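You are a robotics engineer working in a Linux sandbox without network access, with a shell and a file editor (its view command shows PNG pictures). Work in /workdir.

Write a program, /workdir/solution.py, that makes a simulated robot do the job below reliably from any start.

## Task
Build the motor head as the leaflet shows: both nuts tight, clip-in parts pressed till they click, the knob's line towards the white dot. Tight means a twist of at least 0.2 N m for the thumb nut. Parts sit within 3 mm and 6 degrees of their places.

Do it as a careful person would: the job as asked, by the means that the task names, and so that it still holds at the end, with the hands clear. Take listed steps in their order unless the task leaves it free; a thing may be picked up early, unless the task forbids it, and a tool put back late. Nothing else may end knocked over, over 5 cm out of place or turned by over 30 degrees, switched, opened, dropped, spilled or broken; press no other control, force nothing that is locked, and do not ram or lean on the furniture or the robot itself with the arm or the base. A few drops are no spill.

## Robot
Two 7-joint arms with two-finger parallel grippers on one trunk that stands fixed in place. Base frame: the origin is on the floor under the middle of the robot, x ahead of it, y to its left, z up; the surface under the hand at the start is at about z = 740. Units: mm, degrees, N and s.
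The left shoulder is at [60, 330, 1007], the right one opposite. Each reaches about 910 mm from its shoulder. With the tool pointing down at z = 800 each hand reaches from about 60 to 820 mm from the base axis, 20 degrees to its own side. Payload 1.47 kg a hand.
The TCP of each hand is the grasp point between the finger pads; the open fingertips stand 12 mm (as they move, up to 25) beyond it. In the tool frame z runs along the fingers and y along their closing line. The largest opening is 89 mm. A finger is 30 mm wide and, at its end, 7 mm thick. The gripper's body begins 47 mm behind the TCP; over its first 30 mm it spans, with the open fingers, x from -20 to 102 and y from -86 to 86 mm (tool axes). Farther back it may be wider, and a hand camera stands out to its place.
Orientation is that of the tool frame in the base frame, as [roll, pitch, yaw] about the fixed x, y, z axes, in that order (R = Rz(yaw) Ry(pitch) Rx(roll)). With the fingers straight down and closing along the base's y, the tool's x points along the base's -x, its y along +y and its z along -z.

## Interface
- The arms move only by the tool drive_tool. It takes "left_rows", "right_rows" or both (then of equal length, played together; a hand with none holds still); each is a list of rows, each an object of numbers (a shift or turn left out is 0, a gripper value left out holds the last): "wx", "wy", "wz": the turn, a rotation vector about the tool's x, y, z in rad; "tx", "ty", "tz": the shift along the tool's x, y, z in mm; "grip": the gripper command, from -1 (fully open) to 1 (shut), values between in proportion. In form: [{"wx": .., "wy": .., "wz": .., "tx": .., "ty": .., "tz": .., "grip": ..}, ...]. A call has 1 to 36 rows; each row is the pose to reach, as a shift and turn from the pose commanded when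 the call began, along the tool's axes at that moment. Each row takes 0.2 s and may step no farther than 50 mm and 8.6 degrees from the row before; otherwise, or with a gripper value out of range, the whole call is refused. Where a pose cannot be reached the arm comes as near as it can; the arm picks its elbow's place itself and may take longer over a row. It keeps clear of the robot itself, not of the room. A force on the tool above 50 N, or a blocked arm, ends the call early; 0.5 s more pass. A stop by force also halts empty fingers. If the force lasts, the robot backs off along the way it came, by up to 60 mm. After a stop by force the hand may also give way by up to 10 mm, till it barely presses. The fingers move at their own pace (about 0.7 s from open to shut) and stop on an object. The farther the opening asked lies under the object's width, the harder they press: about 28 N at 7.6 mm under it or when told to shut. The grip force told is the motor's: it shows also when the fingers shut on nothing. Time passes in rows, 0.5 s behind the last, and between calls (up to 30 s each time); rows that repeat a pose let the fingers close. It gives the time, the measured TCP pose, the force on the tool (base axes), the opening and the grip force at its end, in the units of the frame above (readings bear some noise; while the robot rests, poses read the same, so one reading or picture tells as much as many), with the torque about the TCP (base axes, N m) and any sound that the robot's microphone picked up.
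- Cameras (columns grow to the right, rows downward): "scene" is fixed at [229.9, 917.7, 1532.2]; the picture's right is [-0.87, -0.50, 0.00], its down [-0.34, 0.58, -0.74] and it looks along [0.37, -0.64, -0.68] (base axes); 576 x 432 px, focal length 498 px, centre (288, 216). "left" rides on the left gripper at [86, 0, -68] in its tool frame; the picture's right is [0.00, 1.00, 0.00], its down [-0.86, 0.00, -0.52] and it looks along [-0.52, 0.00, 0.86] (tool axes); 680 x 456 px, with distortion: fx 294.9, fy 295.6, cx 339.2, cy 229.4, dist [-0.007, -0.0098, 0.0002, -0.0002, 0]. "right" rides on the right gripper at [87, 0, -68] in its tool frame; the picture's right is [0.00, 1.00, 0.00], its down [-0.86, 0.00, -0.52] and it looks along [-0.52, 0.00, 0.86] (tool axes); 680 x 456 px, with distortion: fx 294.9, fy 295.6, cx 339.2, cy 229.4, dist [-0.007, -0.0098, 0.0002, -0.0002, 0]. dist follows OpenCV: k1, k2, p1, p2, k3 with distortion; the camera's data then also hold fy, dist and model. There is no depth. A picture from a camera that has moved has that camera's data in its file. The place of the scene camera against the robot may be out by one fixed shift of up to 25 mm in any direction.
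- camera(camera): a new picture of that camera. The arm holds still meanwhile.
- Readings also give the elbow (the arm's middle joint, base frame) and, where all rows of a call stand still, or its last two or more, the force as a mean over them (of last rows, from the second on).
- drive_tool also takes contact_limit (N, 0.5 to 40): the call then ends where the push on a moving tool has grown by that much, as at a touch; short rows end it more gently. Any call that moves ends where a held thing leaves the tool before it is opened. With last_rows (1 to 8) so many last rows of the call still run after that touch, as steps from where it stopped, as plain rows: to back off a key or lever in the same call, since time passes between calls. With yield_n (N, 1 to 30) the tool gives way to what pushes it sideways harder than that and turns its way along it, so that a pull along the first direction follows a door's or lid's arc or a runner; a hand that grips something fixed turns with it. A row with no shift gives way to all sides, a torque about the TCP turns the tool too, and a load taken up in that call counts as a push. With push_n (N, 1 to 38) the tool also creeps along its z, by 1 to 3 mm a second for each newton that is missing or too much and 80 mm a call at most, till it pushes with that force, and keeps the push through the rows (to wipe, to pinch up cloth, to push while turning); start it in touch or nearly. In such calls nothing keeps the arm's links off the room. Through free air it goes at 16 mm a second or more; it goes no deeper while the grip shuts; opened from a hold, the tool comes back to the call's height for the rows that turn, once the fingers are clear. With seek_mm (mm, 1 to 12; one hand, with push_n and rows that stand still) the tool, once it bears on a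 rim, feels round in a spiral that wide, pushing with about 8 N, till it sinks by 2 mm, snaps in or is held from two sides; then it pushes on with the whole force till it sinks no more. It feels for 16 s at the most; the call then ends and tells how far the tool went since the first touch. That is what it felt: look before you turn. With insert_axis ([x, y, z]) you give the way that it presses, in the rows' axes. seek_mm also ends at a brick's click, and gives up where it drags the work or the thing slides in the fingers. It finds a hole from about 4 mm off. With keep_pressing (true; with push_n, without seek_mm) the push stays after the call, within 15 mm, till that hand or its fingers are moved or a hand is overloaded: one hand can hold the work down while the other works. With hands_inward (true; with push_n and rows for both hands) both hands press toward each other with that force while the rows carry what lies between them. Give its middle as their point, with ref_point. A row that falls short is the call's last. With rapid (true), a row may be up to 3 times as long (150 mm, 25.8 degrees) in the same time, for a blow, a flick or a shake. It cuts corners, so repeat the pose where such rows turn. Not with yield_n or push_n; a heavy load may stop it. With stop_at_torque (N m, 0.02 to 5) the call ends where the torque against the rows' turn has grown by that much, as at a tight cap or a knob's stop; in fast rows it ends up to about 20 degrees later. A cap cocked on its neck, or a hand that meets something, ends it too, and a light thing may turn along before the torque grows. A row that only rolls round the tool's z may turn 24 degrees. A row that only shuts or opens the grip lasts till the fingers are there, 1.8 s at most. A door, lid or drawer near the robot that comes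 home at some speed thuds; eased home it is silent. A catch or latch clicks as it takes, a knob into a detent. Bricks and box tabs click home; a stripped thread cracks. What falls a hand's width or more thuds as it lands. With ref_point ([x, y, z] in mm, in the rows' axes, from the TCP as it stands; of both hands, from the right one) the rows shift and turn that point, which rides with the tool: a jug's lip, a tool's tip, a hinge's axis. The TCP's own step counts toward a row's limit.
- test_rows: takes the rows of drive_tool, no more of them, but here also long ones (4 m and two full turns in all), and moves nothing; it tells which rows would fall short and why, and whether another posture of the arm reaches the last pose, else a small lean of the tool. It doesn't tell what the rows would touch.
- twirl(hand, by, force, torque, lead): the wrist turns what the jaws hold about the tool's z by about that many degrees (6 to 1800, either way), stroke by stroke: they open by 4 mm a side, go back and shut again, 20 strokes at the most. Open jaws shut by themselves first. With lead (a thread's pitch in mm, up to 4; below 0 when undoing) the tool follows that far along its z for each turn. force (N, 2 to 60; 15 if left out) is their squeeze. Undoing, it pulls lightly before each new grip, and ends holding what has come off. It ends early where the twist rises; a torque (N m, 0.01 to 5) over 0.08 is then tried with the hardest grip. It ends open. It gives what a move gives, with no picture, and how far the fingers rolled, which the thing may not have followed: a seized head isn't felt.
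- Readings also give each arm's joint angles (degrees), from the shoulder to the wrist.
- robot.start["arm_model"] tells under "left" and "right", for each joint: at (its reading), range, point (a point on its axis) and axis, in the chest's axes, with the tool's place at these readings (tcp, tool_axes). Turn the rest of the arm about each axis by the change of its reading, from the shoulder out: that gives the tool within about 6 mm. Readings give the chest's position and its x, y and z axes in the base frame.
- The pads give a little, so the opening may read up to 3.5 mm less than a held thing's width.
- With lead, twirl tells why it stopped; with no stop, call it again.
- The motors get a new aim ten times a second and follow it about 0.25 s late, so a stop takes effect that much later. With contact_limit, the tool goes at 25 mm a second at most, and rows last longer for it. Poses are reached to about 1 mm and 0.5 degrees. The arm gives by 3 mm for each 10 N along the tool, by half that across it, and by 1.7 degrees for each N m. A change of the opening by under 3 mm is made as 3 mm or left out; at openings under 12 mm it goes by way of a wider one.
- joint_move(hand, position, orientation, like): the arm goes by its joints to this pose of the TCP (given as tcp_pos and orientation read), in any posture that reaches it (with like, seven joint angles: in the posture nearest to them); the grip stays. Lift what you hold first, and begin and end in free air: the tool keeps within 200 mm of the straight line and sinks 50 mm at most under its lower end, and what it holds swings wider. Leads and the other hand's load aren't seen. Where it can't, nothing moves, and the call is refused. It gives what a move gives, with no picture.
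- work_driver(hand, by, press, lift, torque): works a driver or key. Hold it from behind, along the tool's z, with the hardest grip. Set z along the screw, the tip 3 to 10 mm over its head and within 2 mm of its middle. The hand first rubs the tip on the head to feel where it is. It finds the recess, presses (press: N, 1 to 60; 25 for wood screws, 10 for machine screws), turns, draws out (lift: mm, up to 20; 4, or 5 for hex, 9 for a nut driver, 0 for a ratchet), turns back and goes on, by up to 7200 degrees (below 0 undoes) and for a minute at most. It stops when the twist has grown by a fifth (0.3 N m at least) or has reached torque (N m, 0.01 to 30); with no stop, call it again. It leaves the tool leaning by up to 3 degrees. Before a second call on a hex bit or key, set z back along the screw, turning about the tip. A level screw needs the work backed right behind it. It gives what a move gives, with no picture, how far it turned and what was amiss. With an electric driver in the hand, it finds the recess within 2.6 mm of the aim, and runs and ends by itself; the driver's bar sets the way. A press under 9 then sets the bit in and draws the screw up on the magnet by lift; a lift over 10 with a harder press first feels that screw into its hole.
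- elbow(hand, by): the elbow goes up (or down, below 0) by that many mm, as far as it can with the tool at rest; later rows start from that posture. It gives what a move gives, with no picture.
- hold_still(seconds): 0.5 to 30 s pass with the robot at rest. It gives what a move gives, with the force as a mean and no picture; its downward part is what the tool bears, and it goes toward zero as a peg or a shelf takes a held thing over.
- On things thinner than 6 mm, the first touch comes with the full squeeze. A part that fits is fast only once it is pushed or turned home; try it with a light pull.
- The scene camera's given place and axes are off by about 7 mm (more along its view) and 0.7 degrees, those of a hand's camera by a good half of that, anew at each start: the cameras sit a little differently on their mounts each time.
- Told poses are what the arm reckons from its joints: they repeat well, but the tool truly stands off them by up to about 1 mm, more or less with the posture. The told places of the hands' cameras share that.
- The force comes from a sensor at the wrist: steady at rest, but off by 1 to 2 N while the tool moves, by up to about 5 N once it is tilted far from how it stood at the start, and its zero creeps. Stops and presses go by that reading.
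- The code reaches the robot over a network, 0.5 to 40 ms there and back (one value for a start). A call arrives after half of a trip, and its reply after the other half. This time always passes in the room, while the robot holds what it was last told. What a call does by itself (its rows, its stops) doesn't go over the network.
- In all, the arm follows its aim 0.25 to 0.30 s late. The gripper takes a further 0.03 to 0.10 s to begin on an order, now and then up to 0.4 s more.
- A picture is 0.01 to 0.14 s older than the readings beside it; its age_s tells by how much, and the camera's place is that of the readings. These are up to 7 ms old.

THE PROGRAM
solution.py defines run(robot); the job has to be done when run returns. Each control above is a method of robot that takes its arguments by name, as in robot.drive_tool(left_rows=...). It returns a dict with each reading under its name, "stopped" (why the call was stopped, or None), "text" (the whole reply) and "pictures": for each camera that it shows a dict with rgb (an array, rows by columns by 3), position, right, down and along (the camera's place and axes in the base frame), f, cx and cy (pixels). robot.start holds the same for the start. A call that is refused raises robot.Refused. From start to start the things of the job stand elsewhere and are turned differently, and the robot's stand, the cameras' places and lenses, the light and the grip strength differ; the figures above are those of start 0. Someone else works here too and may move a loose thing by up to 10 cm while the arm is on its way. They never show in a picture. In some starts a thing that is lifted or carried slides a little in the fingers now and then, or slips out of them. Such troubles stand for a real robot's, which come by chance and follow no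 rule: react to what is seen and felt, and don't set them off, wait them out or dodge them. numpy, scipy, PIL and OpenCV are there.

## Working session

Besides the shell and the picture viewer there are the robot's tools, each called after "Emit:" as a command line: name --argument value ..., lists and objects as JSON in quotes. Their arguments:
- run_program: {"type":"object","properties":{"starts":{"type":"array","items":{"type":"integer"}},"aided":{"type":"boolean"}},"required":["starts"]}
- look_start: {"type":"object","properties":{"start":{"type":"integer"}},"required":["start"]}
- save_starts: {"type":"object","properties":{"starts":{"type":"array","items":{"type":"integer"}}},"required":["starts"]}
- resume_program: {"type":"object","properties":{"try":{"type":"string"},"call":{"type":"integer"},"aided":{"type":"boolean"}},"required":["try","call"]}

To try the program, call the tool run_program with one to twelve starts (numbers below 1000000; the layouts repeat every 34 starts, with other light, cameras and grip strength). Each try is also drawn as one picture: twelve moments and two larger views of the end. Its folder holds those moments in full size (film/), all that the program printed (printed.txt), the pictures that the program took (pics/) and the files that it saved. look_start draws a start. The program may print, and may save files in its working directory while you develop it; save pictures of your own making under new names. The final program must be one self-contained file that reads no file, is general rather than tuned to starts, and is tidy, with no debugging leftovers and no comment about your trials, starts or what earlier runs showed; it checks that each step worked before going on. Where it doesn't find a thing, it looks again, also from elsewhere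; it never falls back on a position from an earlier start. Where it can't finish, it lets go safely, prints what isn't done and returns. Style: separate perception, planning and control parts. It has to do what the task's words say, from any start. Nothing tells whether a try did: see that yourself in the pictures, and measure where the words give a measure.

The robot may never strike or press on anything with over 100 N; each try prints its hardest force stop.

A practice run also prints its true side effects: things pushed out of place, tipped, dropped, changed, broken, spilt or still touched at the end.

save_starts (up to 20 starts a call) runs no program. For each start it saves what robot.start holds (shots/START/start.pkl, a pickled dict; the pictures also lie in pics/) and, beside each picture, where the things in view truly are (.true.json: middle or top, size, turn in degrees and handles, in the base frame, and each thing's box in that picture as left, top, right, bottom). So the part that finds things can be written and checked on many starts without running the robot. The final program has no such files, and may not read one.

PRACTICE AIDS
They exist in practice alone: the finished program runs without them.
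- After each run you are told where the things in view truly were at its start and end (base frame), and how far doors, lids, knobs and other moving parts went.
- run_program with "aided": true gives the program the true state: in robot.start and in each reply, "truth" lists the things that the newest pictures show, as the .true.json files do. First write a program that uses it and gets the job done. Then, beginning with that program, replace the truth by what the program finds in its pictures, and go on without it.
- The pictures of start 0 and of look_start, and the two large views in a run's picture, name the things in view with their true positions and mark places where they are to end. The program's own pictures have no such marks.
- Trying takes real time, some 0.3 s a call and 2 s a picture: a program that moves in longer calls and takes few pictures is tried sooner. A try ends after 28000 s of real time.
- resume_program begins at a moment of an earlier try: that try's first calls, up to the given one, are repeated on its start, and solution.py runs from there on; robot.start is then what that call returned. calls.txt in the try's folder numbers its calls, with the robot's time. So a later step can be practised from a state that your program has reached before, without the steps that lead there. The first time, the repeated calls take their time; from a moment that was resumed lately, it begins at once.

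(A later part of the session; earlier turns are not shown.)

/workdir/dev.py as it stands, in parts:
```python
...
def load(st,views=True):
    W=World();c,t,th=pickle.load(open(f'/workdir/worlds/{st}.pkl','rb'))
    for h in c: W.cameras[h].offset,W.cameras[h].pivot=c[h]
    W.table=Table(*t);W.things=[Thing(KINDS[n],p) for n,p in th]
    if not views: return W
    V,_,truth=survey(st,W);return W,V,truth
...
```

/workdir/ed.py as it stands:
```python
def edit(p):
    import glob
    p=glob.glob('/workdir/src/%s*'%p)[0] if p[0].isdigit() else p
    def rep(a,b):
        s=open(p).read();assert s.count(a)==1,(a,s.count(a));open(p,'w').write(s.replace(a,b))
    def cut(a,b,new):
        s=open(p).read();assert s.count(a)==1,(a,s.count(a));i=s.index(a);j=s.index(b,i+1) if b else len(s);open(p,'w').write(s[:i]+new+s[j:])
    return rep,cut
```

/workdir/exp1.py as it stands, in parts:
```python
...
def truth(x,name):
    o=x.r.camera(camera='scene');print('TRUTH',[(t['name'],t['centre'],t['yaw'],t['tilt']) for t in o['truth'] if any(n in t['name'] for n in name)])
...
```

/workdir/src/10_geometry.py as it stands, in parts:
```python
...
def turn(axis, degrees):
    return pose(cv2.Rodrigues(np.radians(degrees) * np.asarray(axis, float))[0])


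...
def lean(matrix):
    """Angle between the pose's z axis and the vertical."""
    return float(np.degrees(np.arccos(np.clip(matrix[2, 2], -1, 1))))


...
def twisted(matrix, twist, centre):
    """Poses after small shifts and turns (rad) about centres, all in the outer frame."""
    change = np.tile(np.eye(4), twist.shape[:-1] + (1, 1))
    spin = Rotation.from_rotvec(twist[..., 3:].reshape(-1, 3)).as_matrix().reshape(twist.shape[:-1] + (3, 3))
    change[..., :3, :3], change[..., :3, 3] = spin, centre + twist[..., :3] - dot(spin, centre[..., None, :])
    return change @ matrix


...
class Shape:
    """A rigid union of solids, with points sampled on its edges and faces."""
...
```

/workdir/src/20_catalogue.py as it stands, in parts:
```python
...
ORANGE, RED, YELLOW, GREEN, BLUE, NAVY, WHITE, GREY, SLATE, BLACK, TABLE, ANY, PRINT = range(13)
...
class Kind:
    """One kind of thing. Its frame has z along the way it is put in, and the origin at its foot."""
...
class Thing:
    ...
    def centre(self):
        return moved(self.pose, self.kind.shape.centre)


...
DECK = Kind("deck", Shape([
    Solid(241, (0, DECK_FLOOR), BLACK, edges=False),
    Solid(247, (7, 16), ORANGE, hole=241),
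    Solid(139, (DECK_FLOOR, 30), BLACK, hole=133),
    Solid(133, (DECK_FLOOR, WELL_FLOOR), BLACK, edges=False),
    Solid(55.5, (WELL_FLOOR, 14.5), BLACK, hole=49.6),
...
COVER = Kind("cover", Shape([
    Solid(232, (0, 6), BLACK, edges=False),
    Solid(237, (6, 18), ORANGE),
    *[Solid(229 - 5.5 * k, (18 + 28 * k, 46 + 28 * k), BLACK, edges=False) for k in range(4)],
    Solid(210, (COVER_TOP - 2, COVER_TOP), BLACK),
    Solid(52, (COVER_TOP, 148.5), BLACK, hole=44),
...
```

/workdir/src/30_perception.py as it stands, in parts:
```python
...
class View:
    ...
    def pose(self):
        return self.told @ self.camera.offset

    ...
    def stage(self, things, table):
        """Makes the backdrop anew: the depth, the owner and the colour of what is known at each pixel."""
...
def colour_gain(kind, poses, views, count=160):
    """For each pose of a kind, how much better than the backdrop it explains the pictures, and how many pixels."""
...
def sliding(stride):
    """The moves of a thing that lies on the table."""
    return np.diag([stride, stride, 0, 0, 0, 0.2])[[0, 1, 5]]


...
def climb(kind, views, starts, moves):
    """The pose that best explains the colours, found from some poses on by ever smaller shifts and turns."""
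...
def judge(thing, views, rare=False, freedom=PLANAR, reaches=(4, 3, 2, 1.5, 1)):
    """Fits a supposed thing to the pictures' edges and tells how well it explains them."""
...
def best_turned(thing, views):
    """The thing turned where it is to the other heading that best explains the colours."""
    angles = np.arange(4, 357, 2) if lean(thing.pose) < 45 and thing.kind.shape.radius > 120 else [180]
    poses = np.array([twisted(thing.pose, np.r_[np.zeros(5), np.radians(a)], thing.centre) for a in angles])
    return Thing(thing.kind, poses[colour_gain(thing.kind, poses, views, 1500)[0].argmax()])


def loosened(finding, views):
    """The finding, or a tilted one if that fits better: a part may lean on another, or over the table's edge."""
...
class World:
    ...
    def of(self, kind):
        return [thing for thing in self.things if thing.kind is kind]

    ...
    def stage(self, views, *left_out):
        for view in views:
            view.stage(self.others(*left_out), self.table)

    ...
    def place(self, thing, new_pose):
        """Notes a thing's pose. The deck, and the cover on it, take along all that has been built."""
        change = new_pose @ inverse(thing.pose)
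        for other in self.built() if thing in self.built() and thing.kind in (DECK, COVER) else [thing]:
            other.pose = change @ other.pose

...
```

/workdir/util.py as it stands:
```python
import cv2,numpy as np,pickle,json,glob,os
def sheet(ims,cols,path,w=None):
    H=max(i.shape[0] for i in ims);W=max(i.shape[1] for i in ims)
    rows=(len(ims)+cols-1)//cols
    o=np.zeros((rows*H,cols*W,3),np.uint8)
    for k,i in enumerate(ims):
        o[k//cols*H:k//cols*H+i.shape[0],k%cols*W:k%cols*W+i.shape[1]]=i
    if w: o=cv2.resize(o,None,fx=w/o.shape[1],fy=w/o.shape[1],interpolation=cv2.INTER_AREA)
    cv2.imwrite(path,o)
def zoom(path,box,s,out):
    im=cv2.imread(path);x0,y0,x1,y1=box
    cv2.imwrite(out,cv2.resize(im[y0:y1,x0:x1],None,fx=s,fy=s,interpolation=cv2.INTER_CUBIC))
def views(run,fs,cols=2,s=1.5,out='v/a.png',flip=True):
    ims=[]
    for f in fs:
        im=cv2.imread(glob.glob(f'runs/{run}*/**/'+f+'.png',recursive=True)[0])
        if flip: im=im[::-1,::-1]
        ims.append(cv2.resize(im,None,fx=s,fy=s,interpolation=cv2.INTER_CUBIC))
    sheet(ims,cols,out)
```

View /workdir/v/a.png

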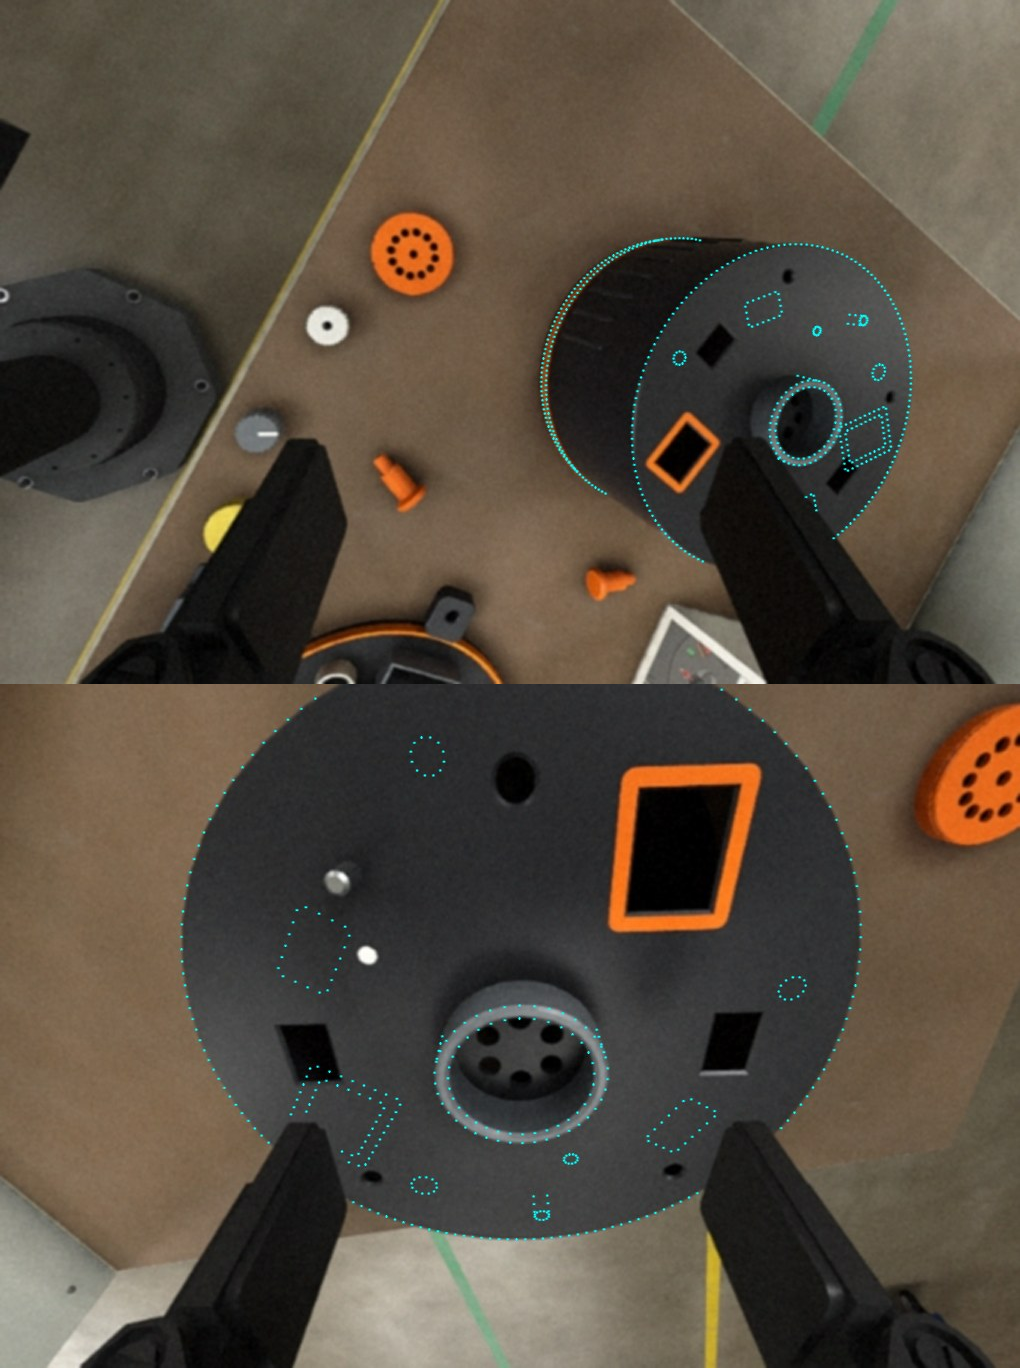

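```bash
cd /workdir && sed -n 1,400p src/30_perception.py
```

```text
# ======================================================================================
# Perception
# ======================================================================================

COARSE = 2  # pixels of a picture to one of its backdrop, each way
FARTHEST = 980  # how far ahead of the robot things are looked for


def likelihoods():
    """Log of the chance that a surface of each colour (rows) is labelled with each colour (columns)."""
    chances = np.full((PRINT + 1, ANY + 1), 0.01)
    for colour in (ORANGE, RED, YELLOW, GREEN, BLUE, NAVY):
        chances[colour, [colour, BLACK]] = 0.85, 0.03
    neutrals = [WHITE, GREY, SLATE, BLACK]
    chances[WHITE, neutrals] = 0.55, 0.3, 0.06, 0.01
    chances[GREY, [TABLE, ANY, *neutrals]] = 0.025, 0.035, 0.04, 0.5, 0.33, 0.04
    chances[SLATE, neutrals] = 0.01, 0.08, 0.62, 0.2
    chances[BLACK, neutrals] = 0.005, 0.02, 0.3, 0.6
    chances[TABLE, [TABLE, ANY, *neutrals]] = 0.88, 0.02, 0.01, 0.015, 0.02, 0.02
    chances[[ANY, PRINT]] = 0.025
    chances[ANY, [TABLE, ANY, *neutrals]] = 0.14, 0.1, 0.12, 0.16, 0.16, 0.16
    chances[PRINT, [TABLE, ANY, *neutrals]] = 0.02, 0.04, 0.42, 0.22, 0.09, 0.06
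    chances[[BLUE, NAVY, NAVY, ORANGE], [NAVY, BLUE, BLACK, RED]] = 0.06, 0.06, 0.1, 0.03
    return np.log(chances).astype(np.float32)


LIKELIHOOD = likelihoods()


def hue_saturation_value(image):
    hue, saturation, value = cv2.split(cv2.cvtColor(image.astype(np.float32), cv2.COLOR_RGB2HSV))
    return (hue + 30) % 360 - 30, saturation, value


def label_colours(image, table_tone):
    """Names the colour of each pixel, after balancing the picture by the table's known tone."""
    hue, saturation, value = hue_saturation_value(image * (140, 110, 90) / table_tone)
    labels = np.select([value > 215, value > 125, value > 60], [WHITE, GREY, SLATE], BLACK)
    tinted = (saturation > 0.22) & (value * saturation > 14)
    labels[tinted] = ANY
    for colour, low, high, least in ((TABLE, 12, 36, 0), (ORANGE, 13, 35, 0.58), (RED, -20, 13, 0.48),
                                     (YELLOW, 35, 72, 0.45), (GREEN, 80, 160, 0.3), (BLUE, 195, 225, 0.42),
                                     (NAVY, 225, 265, 0.3)):
        labels[tinted & (hue > low) & (hue <= high) & (saturation > least)] = colour
    labels[(labels == ORANGE) & (value < 75)] = TABLE
    return labels.astype(np.int8)


@dataclass(eq=False)
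class Camera:
    """What has been learnt of a hand's camera: how it sits against its told place, and how the table looks in it."""
    offset: np.ndarray = field(default_factory=lambda: np.eye(4))
    pivot: np.ndarray = field(default_factory=lambda: np.zeros(3))
    table_tone: np.ndarray = field(default_factory=lambda: np.array([140.0, 110.0, 90.0]))


class View:
    """One picture of a hand's camera, freed of distortion, with what is known to be in it."""

    def __init__(self, picture, camera, hand):
        self.camera, self.hand = camera, hand
        axes = np.stack([picture["right"], picture["down"], picture["along"]], 1)
        self.told = pose(Rotation.from_matrix(axes).as_matrix(), picture["position"])
        self.focal = np.array([picture["f"], picture.get("fy", picture["f"])], np.float32)
        self.middle = np.array([picture["cx"], picture["cy"]], np.float32) - 0.5
        lens = np.array([[self.focal[0], 0, self.middle[0]], [0, self.focal[1], self.middle[1]], [0, 0, 1]])
        self.size = np.array(picture["rgb"].shape[1::-1])
        maps = cv2.initUndistortRectifyMap(lens, np.asarray(picture.get("dist", np.zeros(5)), float), None, lens,
                                           tuple(self.size), cv2.CV_32FC1)
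        straight = cv2.remap(picture["rgb"].astype(np.float32), *maps, cv2.INTER_CUBIC, borderMode=cv2.BORDER_REPLICATE)
        self.image = cv2.GaussianBlur(np.clip(straight, 0, 255), (0, 0), 0.6)
        small = cv2.resize(self.image, tuple(self.size // COARSE), interpolation=cv2.INTER_AREA)
        hue, saturation, value = hue_saturation_value(small)
        brown = (hue > 15) & (hue < 42) & (saturation > 0.22) & (saturation < 0.58) & (value > 60)
        if brown.mean() > 0.06:
            camera.table_tone = np.median(small[brown], 0)
        self.colours = label_colours(small, camera.table_tone)
        self.bare = (self.colours == TABLE) & (np.abs(small.mean(2) / camera.table_tone.mean() - 0.97) < 0.25)
        self.stage([], None)

    @property
    def pose(self):
        return self.told @ self.camera.offset

    @property
    def eye(self):
        return self.pose[:3, 3]

    def project(self, points):
        """Pixels of points, and whether they are in the picture."""
        return self.pixels_of(moved(inverse(self.pose), points))

    def pixels_of(self, local):
        depth = np.maximum(local[..., 2], 1)
        u, v = (local[..., k] / depth * self.focal[k] + self.middle[k] for k in (0, 1))
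        return np.stack([u, v], -1), (depth > 15) & (u > 3) & (v > 3) & (u < self.size[0] - 4) & (v < self.size[1] - 4)

    def rays(self, low, high):
        """The lines of sight through a window of the backdrop."""
        cells = np.stack(np.meshgrid(np.arange(low[0], high[0]), np.arange(low[1], high[1])), -1)
        flat = ((cells + 0.5) * COARSE - 0.5 - self.middle) / self.focal
        return unit(np.concatenate([flat, np.ones_like(flat[..., :1])], -1)) @ self.pose[:3, :3].T

    def stage(self, things, table):
        """Makes the backdrop anew: the depth, the owner and the colour of what is known at each pixel."""
        shape = self.colours.shape
        self.depth, self.owner = np.full(shape, np.inf, np.float32), np.zeros(shape, np.int64)
        self.shown = np.full(shape, ANY, np.int8)
        if table is not None:
            rays = self.rays((0, 0), shape[::-1])
            ground = self.eye + rays * (TABLE_TOP - self.eye[2]) / np.minimum(rays[..., 2:], -1e-3)
            self.shown[table.inset(ground) > 0] = TABLE
        for thing in [self.hand, *things]:
            self.paint(thing)

    def paint(self, thing):
        """Adds a thing to the backdrop."""
        back, to_camera = inverse(thing.pose), inverse(self.pose) @ thing.pose
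        eye = moved(back, self.eye)
        for solid in thing.kind.shape.solids:
            local = moved(to_camera, solid.hull_points())
            if local[:, 2].max() < 15 or (thing is self.hand and solid.clearance(eye) < 10):
                continue
            pixels = (local[:, :2] / np.maximum(local[:, 2:], 5) * self.focal + self.middle) / COARSE
            low, high = (np.clip(p, 0, self.size // COARSE).astype(int) for p in (pixels.min(0), pixels.max(0) + 1))
            if (high <= low).any():
                continue
            rays = self.rays(low, high).reshape(-1, 3) @ back[:3, :3].T
            depth = solid.hit(eye, np.where(np.abs(rays) < 1e-9, 1e-9, rays)).reshape((high - low)[::-1])
            window = np.s_[low[1]:high[1], low[0]:high[0]]
            nearer = depth < self.depth[window]
            self.depth[window][nearer], self.owner[window][nearer] = depth[nearer], id(thing)
            self.shown[window][nearer] = solid.colour

    def cell(self, pixels):
        """Indices into the backdrop."""
        return tuple(np.clip((pixels[..., k] + 0.5) / COARSE, 0, int(self.size[k]) // COARSE - 1).astype(int) for k in (1, 0))

    def hidden(self, pixels, ranges, thing=None):
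        """Whether something else stands before points at these pixels and distances."""
        cell = self.cell(pixels)
        return (self.depth[cell] < ranges - 2) & (self.owner[cell] != id(thing))

    def gain(self, colour, pixels):
        """How much better a colour explains pixels than the backdrop does."""
        cell = self.cell(pixels)
        return LIKELIHOOD[colour, self.colours[cell]] - LIKELIHOOD[self.shown[cell], self.colours[cell]]

    def sample(self, pixels):
        pixels = pixels.astype(np.float32)
        return cv2.remap(self.image, pixels[..., 0], pixels[..., 1], cv2.INTER_LINEAR, borderMode=cv2.BORDER_REPLICATE)


@dataclass
class Table:
    """The table's top as a rectangle."""
    low: np.ndarray
    high: np.ndarray

    def inset(self, points):
        """How far points lie inside its edges, seen from above."""
        return np.minimum(points[..., :2] - self.low, self.high - points[..., :2]).min(-1)


def ground_grid(low, high, spacing, height):
    xs, ys = (np.arange(a, b + spacing / 2, spacing) for a, b in zip(low, high))
    return np.stack(np.broadcast_arrays(xs[:, None], ys[None], height), -1)


def find_table(views):
    """Finds the table's borders as long straight edges in its plane, on which the pictures agree."""
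    grid = ground_grid((200, -800), (1300, 1200), 4, TABLE_TOP)
    steps = []
    for view in views:
        pixels, seen = view.project(grid)
        tones = np.where((seen & ~view.hidden(pixels, np.inf))[..., None], np.log(view.sample(pixels) + 10), np.nan)
        steps.append([np.abs(np.roll(tones, 1, axis) - np.roll(tones, -1, axis)).max(2) for axis in (0, 1)])
    steps = np.array(steps, np.float32)
    borne_out = (steps > 0.05).sum(0) > 0.6 * np.isfinite(steps).sum(0)
    xs, ys = grid[:, 0, 0], grid[0, :, 1]
    across = borne_out[0][:, (ys > -350) & (ys < 750)].mean(1)
    front, back = (xs[side > max(0.35, 0.8 * side.max())] for side in (across * (xs < 500), across * (xs > 950)))
    along = ndimage.uniform_filter1d(borne_out[1][(xs > 450) & (xs < 900)].mean(0), 3)
    right = ys[(along + np.interp(ys + TABLE_WIDTH, ys, along, right=-1)).argmax()]
    return Table(np.array([front.max(initial=xs[0]) - 3, right]), np.array([back.min(initial=xs[-1]), right + TABLE_WIDTH]))


# ---- Fitting by edges ----

def find_edges(view, thing, reach):
    """Pairs the thing's edges with those of a picture, within about that many pixels.

    Gives the points, the pixels that each moves per mm of shift, how far off the picture's edge is, and a weight.
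    """
    shape, eye = thing.kind.shape, view.eye
    if not view.project(moved(thing.pose, shape.hull))[1].any():
        return None
    local_eye = moved(inverse(thing.pose), eye)
    points, tangents, probes, _, outline = shape.contours(local_eye)
    points, tangents = moved(thing.pose, points), tangents @ thing.pose[:3, :3].T
    pixels, seen = view.project(points)
    ranges = np.linalg.norm(points - eye, axis=1)
    for nudge in ((0, 0), (3, 0), (-3, 0), (0, 3), (0, -3)):
        seen &= ~view.hidden(pixels + nudge, ranges - 2 * any(nudge), thing)
    seen[seen] = ~np.isfinite(shape.hit(probes[seen], unit(local_eye - probes[seen])))
    if seen.sum() < 4:
        return None
    points, tangents, pixels, outline = points[seen], tangents[seen], pixels[seen], outline[seen]
    along = unit(view.project(points + 0.3 * tangents)[0] - pixels)
    across = np.stack([-along[:, 1], along[:, 0]], 1)
    gains = np.stack([dot(view.project(points + 0.1 * axis)[0] - pixels, across) / 0.1 for axis in (X, Y, Z)], 1)
    steps = np.arange(-np.ceil(2.5 * reach) - 1, np.ceil(2.5 * reach) + 1.1, 0.5)
    line = pixels[:, None] + steps[:, None] * across[:, None]
    profile = sum(view.sample(line + k * along[:, None]) for k in (-1.2, 0, 1.2)) / 3
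    slope, steps = np.linalg.norm(profile[:, 2:] - profile[:, :-2], axis=2), steps[1:-1]
    peaks = (slope[:, 1:-1] >= slope[:, 2:]) & (slope[:, 1:-1] > slope[:, :-2])
    merit = np.sqrt(slope[:, 1:-1]) * peaks * np.exp(-0.5 * (steps[1:-1] / reach) ** 2)
    rows, best = np.arange(len(merit)), merit.argmax(1) + 1
    before, peak, after = (slope[rows, best + k] for k in (-1, 0, 1))
    offsets = steps[best] + 0.25 * (before - after) / np.minimum(before - 2 * peak + after, -1e-6)
    weights = np.clip((peak - 3) / 15, 0, 1) * (merit.max(1) > 0) * np.where(outline, 1, 0.6)
    return points, gains, offsets, weights


FIXED = np.zeros((6, 6))
PLANAR = np.diag([10, 10, 0, 0, 0, 0.15])
FREE = np.diag([5, 5, 5, 0.08, 0.08, 0.15])
WIDE = (10, 7, 5, 3, 2, 1.5, 1, 1)


def fit_edges(things, views, freedom=PLANAR, reaches=(3, 2, 1.5, 1, 1), camera_freedom=FIXED):
    """Moves things, and cameras on their mounts, till the things' edges lie on those of the pictures.

    The columns of a freedom are the shifts and turns that may be made, each of its likely size.
    Gives for each thing how many points of its edges the pictures bear out, and how many they should show.
    """
    cameras = list(dict.fromkeys(view.camera for view in views))
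    starts = {item: 6 * k for k, item in enumerate([*things, *cameras])}
    total = np.zeros(6 * len(starts))
    for reach in reaches:
        normal, pull, support = np.eye(len(total)), -total, {thing: np.zeros(2) for thing in things}
        for view, thing in itertools.product(views, things):
            found = find_edges(view, thing, reach)
            if found is None:
                continue
            points, gains, offsets, weights = found
            support[thing] += ((np.abs(offsets) < 1.2) & (weights > 0.1)).sum(), len(offsets)
            axes, pivot = view.pose[:3, :3], moved(view.pose, view.camera.pivot)
            rows = np.c_[np.c_[gains, np.cross(points - thing.centre, gains)] @ freedom,
                         -np.c_[gains @ axes, np.cross(points - pivot, gains) @ axes] @ camera_freedom]
            index = np.r_[starts[thing] + np.arange(6), starts[view.camera] + np.arange(6)]
            weighted = rows * (weights / (1 + (offsets / (0.6 * reach)) ** 2) / reach ** 2)[:, None]
            normal[np.ix_(index, index)] += weighted.T @ rows
            pull[index] += weighted.T @ offsets
        step = np.linalg.solve(normal, pull)
        total = total + step
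        for thing in things:
            thing.pose = twisted(thing.pose, freedom @ step[starts[thing]:][:6], thing.centre)
        for camera in cameras:
            camera.offset = camera.offset @ twisted(np.eye(4), camera_freedom @ step[starts[camera]:][:6], camera.pivot)
    return list(support.values())


def calibrate_by_fingers(views):
    """Finds how a camera sits from its own open fingertips, in several pictures of that camera."""
    view = copy.copy(views[0])
    view.image, view.depth = np.mean([v.image for v in views], 0), np.full_like(view.depth, np.inf)
    tips, camera = Thing(fingertip_kind(), view.hand.pose), view.camera
    to_camera = inverse(view.told) @ tips.pose
    eye, shape = moved(inverse(to_camera), np.zeros(3)), tips.kind.shape
    points, _, probes, _, outline = shape.contours(eye)
    points = moved(to_camera, points[outline & ~np.isfinite(shape.hit(probes, unit(eye - probes)))])
    inside = moved(to_camera, shape.points[::12])
    shifts = np.array(list(itertools.product(np.arange(-14, 14.1), repeat=3)))[:, None]
    grey = np.log(view.image.mean(2) + 15)
    slope = cv2.GaussianBlur(np.hypot(*np.gradient(grey)), (0, 0), 1.5)

    def mean_at(layer, samples):
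        pixels = np.clip(view.pixels_of(samples - shifts)[0].round().astype(int), 0, view.size - 1)
        return layer[pixels[..., 1], pixels[..., 0]].mean(1)
    best = shifts[(8 * mean_at(slope, points) - mean_at(grey, inside[::4])).argmax(), 0]
    camera.offset, camera.pivot = shift(*best), points.mean(0) - best
    fit_edges([tips], [view], FIXED, (3, 2, 1.5, 1, 1), np.diag([2, 2, 2, 0, 0, 0.008]))


# ---- Finding by colour ----

@functools.lru_cache(maxsize=None)
def colour_samples(kind, count=160):
    """Points of a kind's surface, its rarer colours favoured: points, normals, colours and areas."""
    shape = kind.shape
    colours = np.array([solid.colour for solid in shape.solids])[shape.owner]
    chance = np.bincount(colours)[colours] ** -0.6 * (colours != MIRROR)
    marks = (np.arange(count) + np.arange(count) * 0.618 % 1) / count
    chosen = np.searchsorted(np.cumsum(chance) / chance.sum(), marks, "right")
    areas = shape.spacing ** 2 * chance.sum() / (count * chance[chosen])
    return shape.points[chosen].astype(np.float32), shape.normals[chosen].astype(np.float32), colours[chosen], areas


def colour_gain(kind, poses, views, count=160):
    """For each pose of a kind, how much better than the backdrop it explains the pictures, and how many pixels."""
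    points, normals, colours, areas = colour_samples(kind, count)
    gains, covered = np.zeros(len(poses)), np.zeros(len(poses))
    for view in views:
        local = (inverse(view.pose) @ poses).astype(np.float32)
        centres = local[:, :3, :3] @ kind.shape.centre + local[:, :3, 3]
        rows = (np.abs(centres[:, :2]) < centres[:, 2:] * view.size / 2 / view.focal + 1.5 * kind.shape.radius).all(1)
        if not rows.any():
            continue
        axes = local[rows, :3, :3].transpose(0, 2, 1)
        spots = points @ axes + local[rows, None, :3, 3]
        pixels, seen = view.pixels_of(spots)
        seen &= ~view.hidden(pixels, np.sqrt(dot(spots, spots)))
        facing = np.maximum(-dot(normals @ axes, spots), 0) / np.maximum(spots[..., 2], 15) ** 3
        weights = seen * areas * facing * view.focal.prod()
        gains[rows] += dot(weights, view.gain(colours, pixels))
        covered[rows] += weights.sum(1)
    return gains, covered


def colour_votes(kind, views, points):
    """How well the pictures agree that a kind's colour, yet unexplained, is at some points."""
    votes, weights = np.zeros(points.shape[:-1]), np.full(points.shape[:-1], 0.5)
    for view in views:
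        pixels, seen = view.project(points)
        seen &= ~view.hidden(pixels, np.linalg.norm(points - view.eye, axis=-1))
        votes += seen * np.maximum(view.gain(kind.colour, pixels), -1.5)
        weights += seen
    return np.maximum(votes / weights, 0) ** 2


def likely_spots(kind, views, low, high, count):
    """The places on the table where a kind may well lie."""
    hull = moved(kind.resting(kind.rests[0]), kind.shape.hull)
    size = np.sort(np.ptp(hull, axis=0)[:2]) @ (0.75, 0.25)
    spacing = max(size / 8, 3)
    grid = ground_grid(low, high, spacing, hull[:, 2].mean())
    mass = colour_votes(kind, views, grid)
    score, spots, reach = ndimage.gaussian_filter(mass, 0.3 * size / spacing), [], kind.shape.radius + 4
    least = max(0.03, 0.04 * score.max())
    while len(spots) < count and score.max() > least:
        peak = spot = grid[np.unravel_index(score.argmax(), score.shape)]
        for _ in range(3):
            near = np.linalg.norm(grid - spot, axis=2) < reach
            spot = np.average(grid[near], 0, mass[near] + 1e-9)
        score *= np.interp(np.linalg.norm(grid - peak, axis=2) / reach, (0.6, 0.7, 1.5, 2), (0, 0.3, 0.6, 1))
        if all(np.linalg.norm(spot - other) > 0.4 * reach for other in spots):
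            spots.append(spot)
    return spots


def sliding(stride):
    """The moves of a thing that lies on the table."""
    return np.diag([stride, stride, 0, 0, 0, 0.2])[[0, 1, 5]]


def tumbling(stride):
    """The moves of a thing that may lie anyhow."""
    return np.diag([stride] * 3 + [0.25] * 3)


def climb(kind, views, starts, moves):
    """The pose that best explains the colours, found from some poses on by ever smaller shifts and turns."""
    def nudged(poses, amounts):
        return twisted(poses, amounts @ moves, poses[..., :3, :3] @ kind.shape.centre + poses[..., :3, 3])
    poses, steps = np.array(starts), np.ones((len(starts), len(moves)))
    signs = np.vstack([np.zeros(len(moves)), np.eye(len(moves)), -np.eye(len(moves))])
    for kept, samples in [(len(poses), 120)] * 4 + [(10, 250)] * 3 + [(4, 600)] * 4 + [(1, 1500)] * 4:
        poses, steps = poses[:kept], steps[:kept]
        trials = nudged(poses[:, None], signs * steps[:, None]).reshape(-1, 4, 4)
        gains = colour_gain(kind, trials, views, samples)[0].reshape(-1, len(signs))
        rise = np.maximum(gains[:, 1:] - gains[:, :1], 0)
        move = (rise > 0.3 * rise.max(1, keepdims=True)) @ signs[1:]
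        order = np.argsort(-gains.max(1))
        poses, steps = nudged(poses, move * steps)[order], (steps * np.where(move != 0, 0.9, 0.65))[order]
    return poses[0]


def face_pointer(thing, views):
    """Turns an upright thing about its axis till its y axis runs along the bright line on its top."""
    def brightness(points):
        points, total = moved(thing.pose, points + thing.kind.shape.high[2] * Z), np.zeros(points.shape[:2])
        for view in views:
            pixels, seen = view.project(points)
            ranges = np.linalg.norm(points - view.eye, axis=2)
            if (seen & ~view.hidden(pixels, ranges, thing)).all():
                values = view.sample(pixels).mean(2)
                total += (values / np.median(values) - 1) * (200 / ranges.mean()) ** 4
        return total
    spokes = spins("z", np.radians(np.arange(0, 360, 4.0)))[..., 1]
    profile = brightness(np.arange(4, 12.1, 2)[:, None, None] * spokes).mean(0)
    if profile.max() > 0:
        thing.pose = thing.pose @ turn(Z, heading(spokes[profile.argmax()]) - 90)
        strip = ground_grid((-4.5, 2.5), (4.5, 10.5), 0.25, 0)
        for _ in range(2):
            cuts = brightness(strip)
            weights = np.maximum(cuts - (cuts.max(0) + np.median(cuts, 0)) / 2, 0) + 1e-9
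            slope = np.polyfit(strip[0, :, 1], np.average(strip[..., 0], 0, weights), 1)[0]
```

```bash
cd /workdir && sed -n 400,720p src/30_perception.py
```

```text
            slope = np.polyfit(strip[0, :, 1], np.average(strip[..., 0], 0, weights), 1)[0]
            thing.pose = thing.pose @ turn(Z, -np.degrees(np.arctan(slope)))


@dataclass(eq=False)
class Finding:
    """A thing as the pictures suggest it, with the gain over the backdrop and the share of its edges seen."""
    thing: Thing
    gain: float
    pixels: float
    support: float
    edges: float

    @property
    def quality(self):
        unseen = self.thing.kind.shape.radius ** 2
        return (self.gain + 3 * self.support * self.pixels) / (self.pixels + 0.5 * unseen)

    @property
    def weight(self):
        return self.gain * (1 + self.support)

    @property
    def credible(self):
        return self.quality > 2.5 and self.support > 0.45 or self.quality > 1.8 and self.support > 0.62

    @property
    def sure(self):
        return self.quality > 4 and self.support > 0.65


def judge(thing, views, rare=False, freedom=PLANAR, reaches=(4, 3, 2, 1.5, 1)):
    """Fits a supposed thing to the pictures' edges and tells how well it explains them."""
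    borne_out, edges = fit_edges([thing], views, freedom, reaches)[0]
    if thing.kind is KNOB and lean(thing.pose) < 30:
        face_pointer(thing, views)
    gain, pixels = (value[0] for value in colour_gain(thing.kind, thing.pose[None], views, 1500))
    return Finding(thing, gain - (0.15 * abs(gain) if rare else 0), pixels, borne_out / (edges + 6), edges)


def best_turned(thing, views):
    """The thing turned where it is to the other heading that best explains the colours."""
    angles = np.arange(4, 357, 2) if lean(thing.pose) < 45 and thing.kind.shape.radius > 120 else [180]
    poses = np.array([twisted(thing.pose, np.r_[np.zeros(5), np.radians(a)], thing.centre) for a in angles])
    return Thing(thing.kind, poses[colour_gain(thing.kind, poses, views, 1500)[0].argmax()])


def loosened(finding, views):
    """The finding, or a tilted one if that fits better: a part may lean on another, or over the table's edge."""
    kind, start = finding.thing.kind, finding.thing.pose
    if finding.support > 0.72 or kind.shape.radius > 100 or len(views) < 2:
        return finding
    leaning = twisted(start, np.vstack([np.zeros(6), tumbling(0)[3:], -tumbling(0)[3:]]), finding.thing.centre)
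    tilted = judge(Thing(kind, climb(kind, views, leaning, tumbling(3))), views, freedom=FREE)
    on_top = moved(tilted.thing.pose, kind.shape.hull)[:, 2].min() < TABLE_TOP + 4
    return tilted if on_top and tilted.support > finding.support + 0.12 and tilted.gain > finding.gain else finding


def overlap(thing, others):
    """The share of a thing's surface that lies inside other things."""
    points = moved(thing.pose, colour_samples(thing.kind)[0])
    return float(np.mean(clearance(points, others) < -2))


def examine(kind, views, spot, rare):
    """The likeliest of the usual or the rare ways in which a kind may lie near a spot."""
    poses = []
    for rest in kind.rare_rests if rare else kind.rests:
        span = 360 if abs(rest[2, 2]) < 0.99 else 360 / (kind.order or 360)
        headings = np.arange(0, span, 15 if kind.shape.radius > 100 else 30)
        starts = [shift(*spot[:2]) @ turn(Z, angle) @ kind.resting(rest) for angle in headings]
        poses.append(climb(kind, views, starts, sliding(0.22 * kind.shape.radius)))
    gains, findings = colour_gain(kind, np.array(poses).reshape(-1, 4, 4), views, 600)[0], []
    for way in np.flatnonzero(gains >= 0.6 * gains.max(initial=1)):
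        findings.append(judge(Thing(kind, poses[way]), views, rare))
        if kind.order == 1 or lean(poses[way]) > 45 and not kind.reversible:
            findings.append(judge(best_turned(findings[-1].thing, views), views, rare))
    return findings


def search(kind, views, others, low, high, places=(), count=5):
    """Looks for a kind within a rectangle of the table and at given places; gives the best finding, if any."""
    findings = [judge(Thing(kind, place), views, freedom=0.01 * PLANAR, reaches=(1.5, 1)) for place in places
                if all(distance(other.pose, place) > 25 for other in others if other.kind is kind)]
    for rare, spot in itertools.product((False, True), likely_spots(kind, views, low, high, count)):
        if not any(f.sure and (rare or f.support > 0.8) for f in findings):
            findings += [f for f in examine(kind, views, spot, rare) if overlap(f.thing, others) < 0.2]
    if not findings:
        return None
    best = max(findings, key=lambda f: f.quality)
    rivals = [f for f in findings if np.linalg.norm(f.thing.centre - best.thing.centre) < kind.shape.radius]
    return loosened(max(rivals, key=lambda f: f.weight), views)


def search_aloft(kind, views, others, low, high):
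    """Looks for a kind that may lie anyhow on top of other things, within a rectangle; gives the best finding."""
    spacing = max(kind.shape.radius / 5, 4)
    grid = np.stack([ground_grid(low, high, spacing, z) for z in np.arange(TABLE_TOP, TABLE_TOP + 190, spacing)])
    score = ndimage.gaussian_filter(colour_votes(kind, views, grid) * (clearance(grid, others, 1) > 0), 1.2)
    turns, findings = [pose(r) @ shift(*-kind.shape.centre) for r in Rotation.create_group("I").as_matrix()], []
    for _ in range(3):
        spot = grid[np.unravel_index(score.argmax(), score.shape)]
        score *= np.linalg.norm(grid - spot, axis=-1) > kind.shape.radius
        rough = climb(kind, views, shift(*spot) @ np.array(turns), tumbling(0.25 * kind.shape.radius))
        middle = moved(rough, kind.shape.centre)
        for starts in ([rough], shift(*middle) @ np.array(turns)):
            thing = Thing(kind, climb(kind, views, starts, tumbling(0.08 * kind.shape.radius)))
            findings.append(judge(thing, views, freedom=FREE))
    return max((f for f in findings if overlap(f.thing, others) < 0.25), key=lambda f: f.weight, default=None)


def apparent_area(thing, view):
    """About how many cells of a picture's backdrop a thing would fill if nothing hid it."""
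    shape = thing.kind.shape
    area = np.prod(np.sort(shape.high - shape.low)[:2])
    return area * (view.focal[0] / COARSE / np.linalg.norm(thing.centre - view.eye)) ** 2


def outline_change(view, before, after):
    """How far the outline of a thing lies, on average, from that of another in a picture (mm)."""
    masks = []
    for thing in (before, after):
        view.stage([thing], None)
        masks.append(view.owner == id(thing))
    rim = masks[0] & ~ndimage.binary_erosion(masks[0])
    cell = COARSE * np.linalg.norm(before.centre - view.eye) / view.focal[0]
    return cell * (masks[0] ^ masks[1]).sum() / max(rim.sum(), 10)


class World:
    """What is known of the table and the things on it."""

    def __init__(self):
        self.cameras = {"left": Camera(), "right": Camera()}
        self.table, self.things, self.seats, self.lost = None, [], {}, []

    def of(self, kind):
        return [thing for thing in self.things if thing.kind is kind]

    def others(self, *left_out):
        return [thing for thing in self.things if thing not in left_out]

    def stage(self, views, *left_out):
        for view in views:
            view.stage(self.others(*left_out), self.table)

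    def berths(self, kind, places):
        """Those of some places that take a kind: the thing that each belongs to, and the place in its frame."""
        return [(base, place) for taken, base_kind, place in places if taken is kind for base in self.of(base_kind)]

    def missing(self):
        wanted = LANDMARKS + SMALL_PARTS
        return [kind for k, kind in enumerate(wanted) if wanted[:k + 1].count(kind) > len(self.of(kind))]

    def add(self, thing, views):
        if thing.kind.reversible and lean(thing.pose) > 120:
            thing.pose = thing.pose @ thing.kind.reversal()
        found = [thing] + ([Thing(LEAFLET_FOOT, thing.pose @ FOOT_UNDER_LEAFLET)] if thing.kind is LEAFLET else [])
        self.things += found
        self.lost = self.lost if thing.kind in self.missing() else [t for t in self.lost if t.kind is not thing.kind]
        for view, new in itertools.product(views, found):
            view.paint(new)

    def lose(self, thing):
        self.things.remove(thing)
        self.lost.append(thing)

    def find(self, kinds, views, strict=True):
        """Looks for kinds all over the table and adds those that it finds."""
        self.stage(views)
        low, high = self.table.low, np.minimum(self.table.high, (FARTHEST, np.inf))
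        for kind in kinds:
            nests = [rack.pose @ place for rack, place in self.berths(kind, NESTS)]
            finding = search(kind, views, self.things, low, high, nests, 2 if kind.shape.radius > 100 else 5)
            trace("find", kind.name, finding)
            if finding and (finding.credible or not strict):
                self.add(finding.thing, views)

    def calibrate(self, views, reaches):
        self.stage(views)
        sharp = [thing for thing in self.things if thing.kind not in (LEAFLET, LEAFLET_FOOT, MOTOR)]
        fit_edges(sharp, views, PLANAR, reaches, np.diag([0.15, 0.15, 0.15, 0.008, 0.008, 0.008]))

    def survey(self, views):
        """Finds the table and all things, and how the cameras sit, from pictures of the whole table."""
        for camera in self.cameras.values():
            calibrate_by_fingers([view for view in views if view.camera is camera])
        self.things = []
        self.stage(views)
        self.table = find_table(views)
        self.find(LANDMARKS, views, strict=False)
        self.calibrate(views, (4, 3, 2, 1.5, 1))
        leaflets, self.things = self.of(LEAFLET), []
        self.stage(views)
        for leaflet in leaflets:
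            starts = [shift(x, y) @ leaflet.pose for x, y in itertools.product((-12, 12), (-24, 0, 24))]
            fits = [judge(Thing(LEAFLET, start), views, reaches=WIDE) for start in starts]
            self.add(max(fits, key=lambda f: f.support).thing, views)
        self.find(self.missing(), views)
        self.calibrate(views, (1.5, 1))
        self.review(views)

    def loose(self):
        """The parts that are yet to be fitted."""
        return [thing for thing in self.things if thing.kind.grips and thing not in self.seats]

    def built(self):
        """The deck and what has been fitted to it."""
        return [*self.of(DECK), *self.seats]

    def base(self):
        """The thing by which the whole of what has been built is followed, as a list of one or none."""
        return [thing for thing in self.built() if thing.kind in (DECK, COVER)][-1:]

    def place(self, thing, new_pose):
        """Notes a thing's pose. The deck, and the cover on it, take along all that has been built."""
        change = new_pose @ inverse(thing.pose)
        for other in self.built() if thing in self.built() and thing.kind in (DECK, COVER) else [thing]:
            other.pose = change @ other.pose

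    def track(self, thing, views):
        """Fits a thing to fresh pictures near its known place; False if they show that it isn't there."""
        self.stage(views, thing)
        kind = thing.kind
        usual = np.diag([3, 3, 0, 0, 0, 2 / kind.shape.radius if thing in self.loose() else 0.002])
        best = judge(Thing(kind, thing.pose), views, freedom=usual, reaches=(5, 3, 2, 1.5, 1, 1))
        if best.edges < 20:
            return True
        if best.support < 0.7:
            starts = thing.pose, climb(kind, views, [thing.pose], sliding(5))
            other = max((judge(Thing(kind, start), views, reaches=WIDE) for start in starts), key=lambda f: f.support)
            best = other if other.support > best.support + 0.08 else best
        trace("track", thing, best, views)
        if best.support + 0.05 * np.clip(best.quality, 0, 4) < (0.5 if apart(best.thing.centre, thing.centre) < 1.5 else 0.62):
            return False
        self.place(thing, best.thing.pose)
        return True

    def gone(self, view):
        """The things in whose places a picture shows the bare table."""
        self.stage([view])
        gone = []
        for thing in self.base() + self.loose():
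            core = ndimage.binary_erosion((view.owner == id(thing)) & (view.shown < TABLE), iterations=2)
            trace("gone", thing, core.sum(), view.bare[core].sum())
            if view.bare[core].sum() > max(0.35 * core.sum(), 0.08 * apparent_area(thing, view), 8):
                gone.append(thing)
        return gone

    def showing(self, thing, views):
        """The pictures that should show a good part of a thing."""
        self.stage(views, *(self.seats if thing.kind is DECK else ()))
        return [view for view in views if (view.owner == id(thing)).sum() > 0.25 * apparent_area(thing, view)]

    def review(self, views):
        """Checks all things against fresh pictures, and looks in them for those that have gone."""
        for base in self.base():
            seen, known = self.showing(base, views), base.pose
            if len(seen) > 1 and not self.track(base, seen):
                self.stage(seen, *self.built())
                starts = [shift(x, y) @ known for x, y in itertools.product(range(-80, 81, 40), repeat=2)]
                self.place(base, climb(base.kind, seen, starts, sliding(15)))
                if not self.track(base, seen):
                    self.place(base, known)
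        for thing in self.loose():
            seen = self.showing(thing, views)
            if len(seen) > 1 and not self.track(thing, seen):
                self.lose(thing)
        self.find(self.missing(), views)

    def look_about(self, kind, views, spot, reach, *left_out):
        """The best finding of a kind about a spot: on the table, in or over its seats, or on top of other things."""
        self.stage(views, *left_out)
        others, low, high = self.others(*left_out), spot[:2] - reach, spot[:2] + reach
        places = [base.pose @ shift(z=height) @ place for base, place in self.berths(kind, NESTS + STEPS)
                  for height in np.arange(0, kind.entry, 2) if apart(moved(base.pose, place[:3, 3]), spot) < 1.5 * reach]
        best = search(kind, views, others, low, high, places)
        if best is None or not best.sure or left_out and best.support < 0.8:
            aloft = search_aloft(kind, views, others, low, high)
            best = aloft if best is None or aloft and aloft.weight > 1.1 * best.weight else best
        trace("refind", kind.name, best, views)
        return best if best and best.credible else None

    def refind(self, kind, views, spot):
        """Looks for a missing kind about a spot."""
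        best = self.look_about(kind, views, spot, 170)
        if best:
            self.add(best.thing, views)

    def reconsider(self, part, views):
        """Looks afresh for a part whose pose is in doubt, and takes what is found if that explains the pictures better."""
        kind = part.kind
        best = self.look_about(kind, views, part.centre, kind.shape.radius + 20, part)
        known = judge(Thing(kind, part.pose), views, freedom=0.01 * PLANAR, reaches=(1.5, 1))
        trace("known", known.weight, known.support, best and best.weight)
        if best and best.weight > 1.08 * known.weight:
            alike = [best.thing.pose] + [best.thing.pose @ kind.reversal()] * (kind.reversible or kind.tight)
            part.pose = max(alike, key=lambda other: dot(other[:3, 2], part.pose[:3, 2] if kind.tight else Z))

    def seen_in_hand(self, part, view):
        """The part as a picture shows it between the fingers, where it can only slide and turn in the pads' plane."""
        self.stage([view], part)
        kind, closing = part.kind, view.hand.pose[:3, 1]
        across = unit(np.cross(closing, part.centre - view.eye))
        axes = np.kron(np.eye(2), np.stack([across, closing, np.cross(across, closing)], 1))
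        freedom = axes @ np.diag([2, 0.4, 2 * (kind.shape.radius > 60), 0.004, 0.05, 0.004])
        if kind.order == 1 and kind.grips[0].headings > 1:
            freedom[3:, 5] = 0.05 * part.pose[:3, 2]
        moves = (axes * (2, 0, 0, 0, 0.2, 0)).T[[0, 4]]
        slid = climb(kind, [view], twisted(part.pose, np.array([(0, 0), (0, 1), (0, -1)]) @ moves, part.centre), moves)
        kept = judge(Thing(kind, part.pose), [view], freedom=freedom)
        other = max((judge(Thing(kind, start), [view], freedom=1.5 * freedom, reaches=WIDE)
                     for start in (part.pose, slid)), key=lambda f: f.support)
        trace("hand", part, kept, other, view)
        return other if other.support > kept.support + 0.15 and other.gain > kept.gain else kept
```

```bash
cd /workdir && ./py - <<'E'
from ed import edit
rep,cut=edit('30')
cut('def best_turned(','def loosened(','''@functools.lru_cache(maxsize=None)
def heading_marks(kind):
    """The bright parts off the axis of a large, round, black kind."""
    marks = [s for s in kind.shape.solids if s.centre[:2].any() and s.colour in (ORANGE, WHITE)]
    return Kind("marks", Shape(marks, 1.5), kind.colour)


def turned_to_marks(kind, place, views):
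    """A pose of the deck or the cover, turned about its axis to where the pictures show its marks, if not in place."""
    poses = np.array([place @ turn(Z, angle) for angle in range(0, 360)])
    gains = colour_gain(heading_marks(kind), poses, views, 300)[0]
    return poses[gains.argmax()] if gains.max() > 1.5 * gains[0] + 100 else place


''')
rep('''        poses.append(climb(kind, views, starts, sliding(0.22 * kind.shape.radius)))
''','''        poses.append(climb(kind, views, starts, sliding(0.22 * kind.shape.radius)))
''')
rep('''        if kind.order == 1 or lean(poses[way]) > 45 and not kind.reversible:
            findings.append(judge(best_turned(findings[-1].thing, views), views, rare))
''','''        first = findings[-1].thing
        if kind in (DECK, COVER):
            findings[-1] = judge(Thing(kind, turned_to_marks(kind, first.pose, views)), views)
        elif kind.order == 1 or lean(first.pose) > 45 and not kind.reversible:
            about = twisted(first.pose, np.r_[np.zeros(5), np.pi], first.centre)
            findings.append(judge(Thing(kind, about), views, rare))
''')
rep('''        best = judge(Thing(kind, thing.pose), views, freedom=usual, reaches=(5, 3, 2, 1.5, 1, 1))
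''','''        if kind is COVER and thing not in self.seats:
            thing.pose = turned_to_marks(kind, thing.pose, views)
        best = judge(Thing(kind, thing.pose), views, freedom=usual, reaches=(5, 3, 2, 1.5, 1, 1))
''')
E
cat > t_head.py <<'E'
from dev import *
for st in sys.argv[1:]:
    try: W,V,truth=load(int(st))
    except Exception as e: print(st,'skip',e);continue
    tr=truth['things'] if isinstance(truth,dict) else truth
    out=[]
    for kind in (DECK,COVER):
        t=W.of(kind)[0]
        for v in V: v.stage([],W.table)
        poses=np.array([t.pose@turn(Z,a) for a in range(360)]);g=colour_gain(heading_marks(kind),poses,V,300)[0]
        k=g.argmax();far=np.abs((np.arange(360)-k+180)%360-180)>20
        out.append('%s peak %d g %.0f second %.0f med %.0f'%(kind.name,(k+180)%360-180,g.max(),g[far].max(),np.median(g)))
    print(st,*out,flush=True)
E
ls worlds | head -50 | tr '\n' ' '; ./py t_head.py $(ls worlds | sed 's/.pkl//' | sort -n)
```

```text
34.pkl 35.pkl 36.pkl 37.pkl 38.pkl 39.pkl 40.pkl 41.pkl 42.pkl 43.pkl 44.pkl 45.pkl 46.pkl 47.pkl 48.pkl 49.pkl 50.pkl 51.pkl 52.pkl 53.pkl 54.pkl 55.pkl 56.pkl 57.pkl 58.pkl 59.pkl 60.pkl 61.pkl 62.pkl 63.pkl 64.pkl 65.pkl 66.pkl 67.pkl 34 deck peak 0 g 13540 second 5851 med 1492 cover peak 4 g -328 second -673 med -1413
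35 deck peak 0 g 14998 second 6765 med 530 cover peak 0 g 14543 second 2260 med -218
36 deck peak 0 g 15914 second 7091 med 1206 cover peak -1 g 11007 second 716 med -1241
37 deck peak 0 g 13384 second 4842 med 2521 cover peak 0 g 2205 second -829 med -1450
38 deck peak 0 g 11591 second 5061 med 1020 cover peak 0 g 7937 second 1497 med -48
39 deck peak 0 g 14956 second 5487 med 263 cover peak -140 g 9975 second 2292 med -208
40 deck peak 0 g 16393 second 7448 med 1079 cover peak 0 g 6493 second -64 med -1222
41 deck peak 0 g 9346 second 3643 med 1045 cover peak 0 g 8646 second 745 med -638
42 deck peak 0 g 12683 second 6209 med 1218 cover peak 0 g 4025 second -215 med -1285
43 deck peak 0 g 12718 second 4528 med 906 cover peak 32 g 1726 second 108 med -832
44 deck peak 0 g 12338 second 5426 med 1927 cover peak 0 g 10594 second 445 med -1086
45 deck peak 0 g 14573 second 6708 med 1107 cover peak 0 g 14571 second 1207 med -1536
46 deck peak 0 g 13845 second 6756 med 1276 cover peak 0 g 4332 second -146 med -1350
47 deck peak 0 g 15190 second 6448 med 1274 cover peak -90 g 47 second -707 med -1404
48 deck peak 0 g 15415 second 5743 med 460 cover peak 19 g 3561 second 1455 med 1
49 deck peak 0 g 16043 second 5827 med 486 cover peak -91 g 7918 second 1167 med -713
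50 deck peak 0 g 11936 second 6725 med 1362 cover peak 0 g 10742 second 1195 med -1205
51 deck peak 0 g 16146 second 6059 med 631 cover peak 0 g 9570 second 175 med -719
52 deck peak 0 g 12882 second 5416 med 1901 cover peak 0 g 1567 second -33 med -753
53 deck peak 0 g 11164 second 5889 med 929 cover peak 0 g 9444 second 6 med -959
54 deck peak 0 g 13479 second 5905 med 865 cover peak 0 g 9326 second 770 med -1357
55 deck peak 0 g 14470 second 6108 med 1279 cover peak 0 g 12980 second 505 med -1273
56 deck peak 0 g 15918 second 7076 med 2226 cover peak 0 g 576 second -722 med -1766
57 deck peak 0 g 10719 second 4470 med 1297 cover peak -127 g 4150 second -412 med -1071
58 deck peak 0 g 16641 second 6805 med 910 cover peak -1 g 11279 second 1855 med -337
59 deck peak 0 g 14275 second 7006 med 840 cover peak 0 g 14606 second 380 med -1090
60 deck peak 0 g 11189 second 5116 med 1863 cover peak 171 g 7888 second 864 med -908
61 deck peak 0 g 16027 second 5792 med 742 cover peak 0 g 14625 second 2427 med -393
62 deck peak 0 g 11588 second 4359 med 510 cover peak 0 g 11061 second 1547 med -691
63 deck peak -1 g 14114 second 5908 med 155 cover peak 0 g 11057 second 1412 med -199
64 deck peak 0 g 14194 second 5775 med 596 cover peak 0 g 8176 second 462 med -646
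65 deck peak 0 g 12224 second 5001 med 1186 cover peak 0 g 7903 second 753 med -673
66 deck peak 0 g 17098 second 6452 med 242 cover peak 106 g 9989 second 1249 med -631
67 deck peak 0 g 14991 second 7262 med 2378 cover peak 96 g -1192 second -1242 med -2032
```

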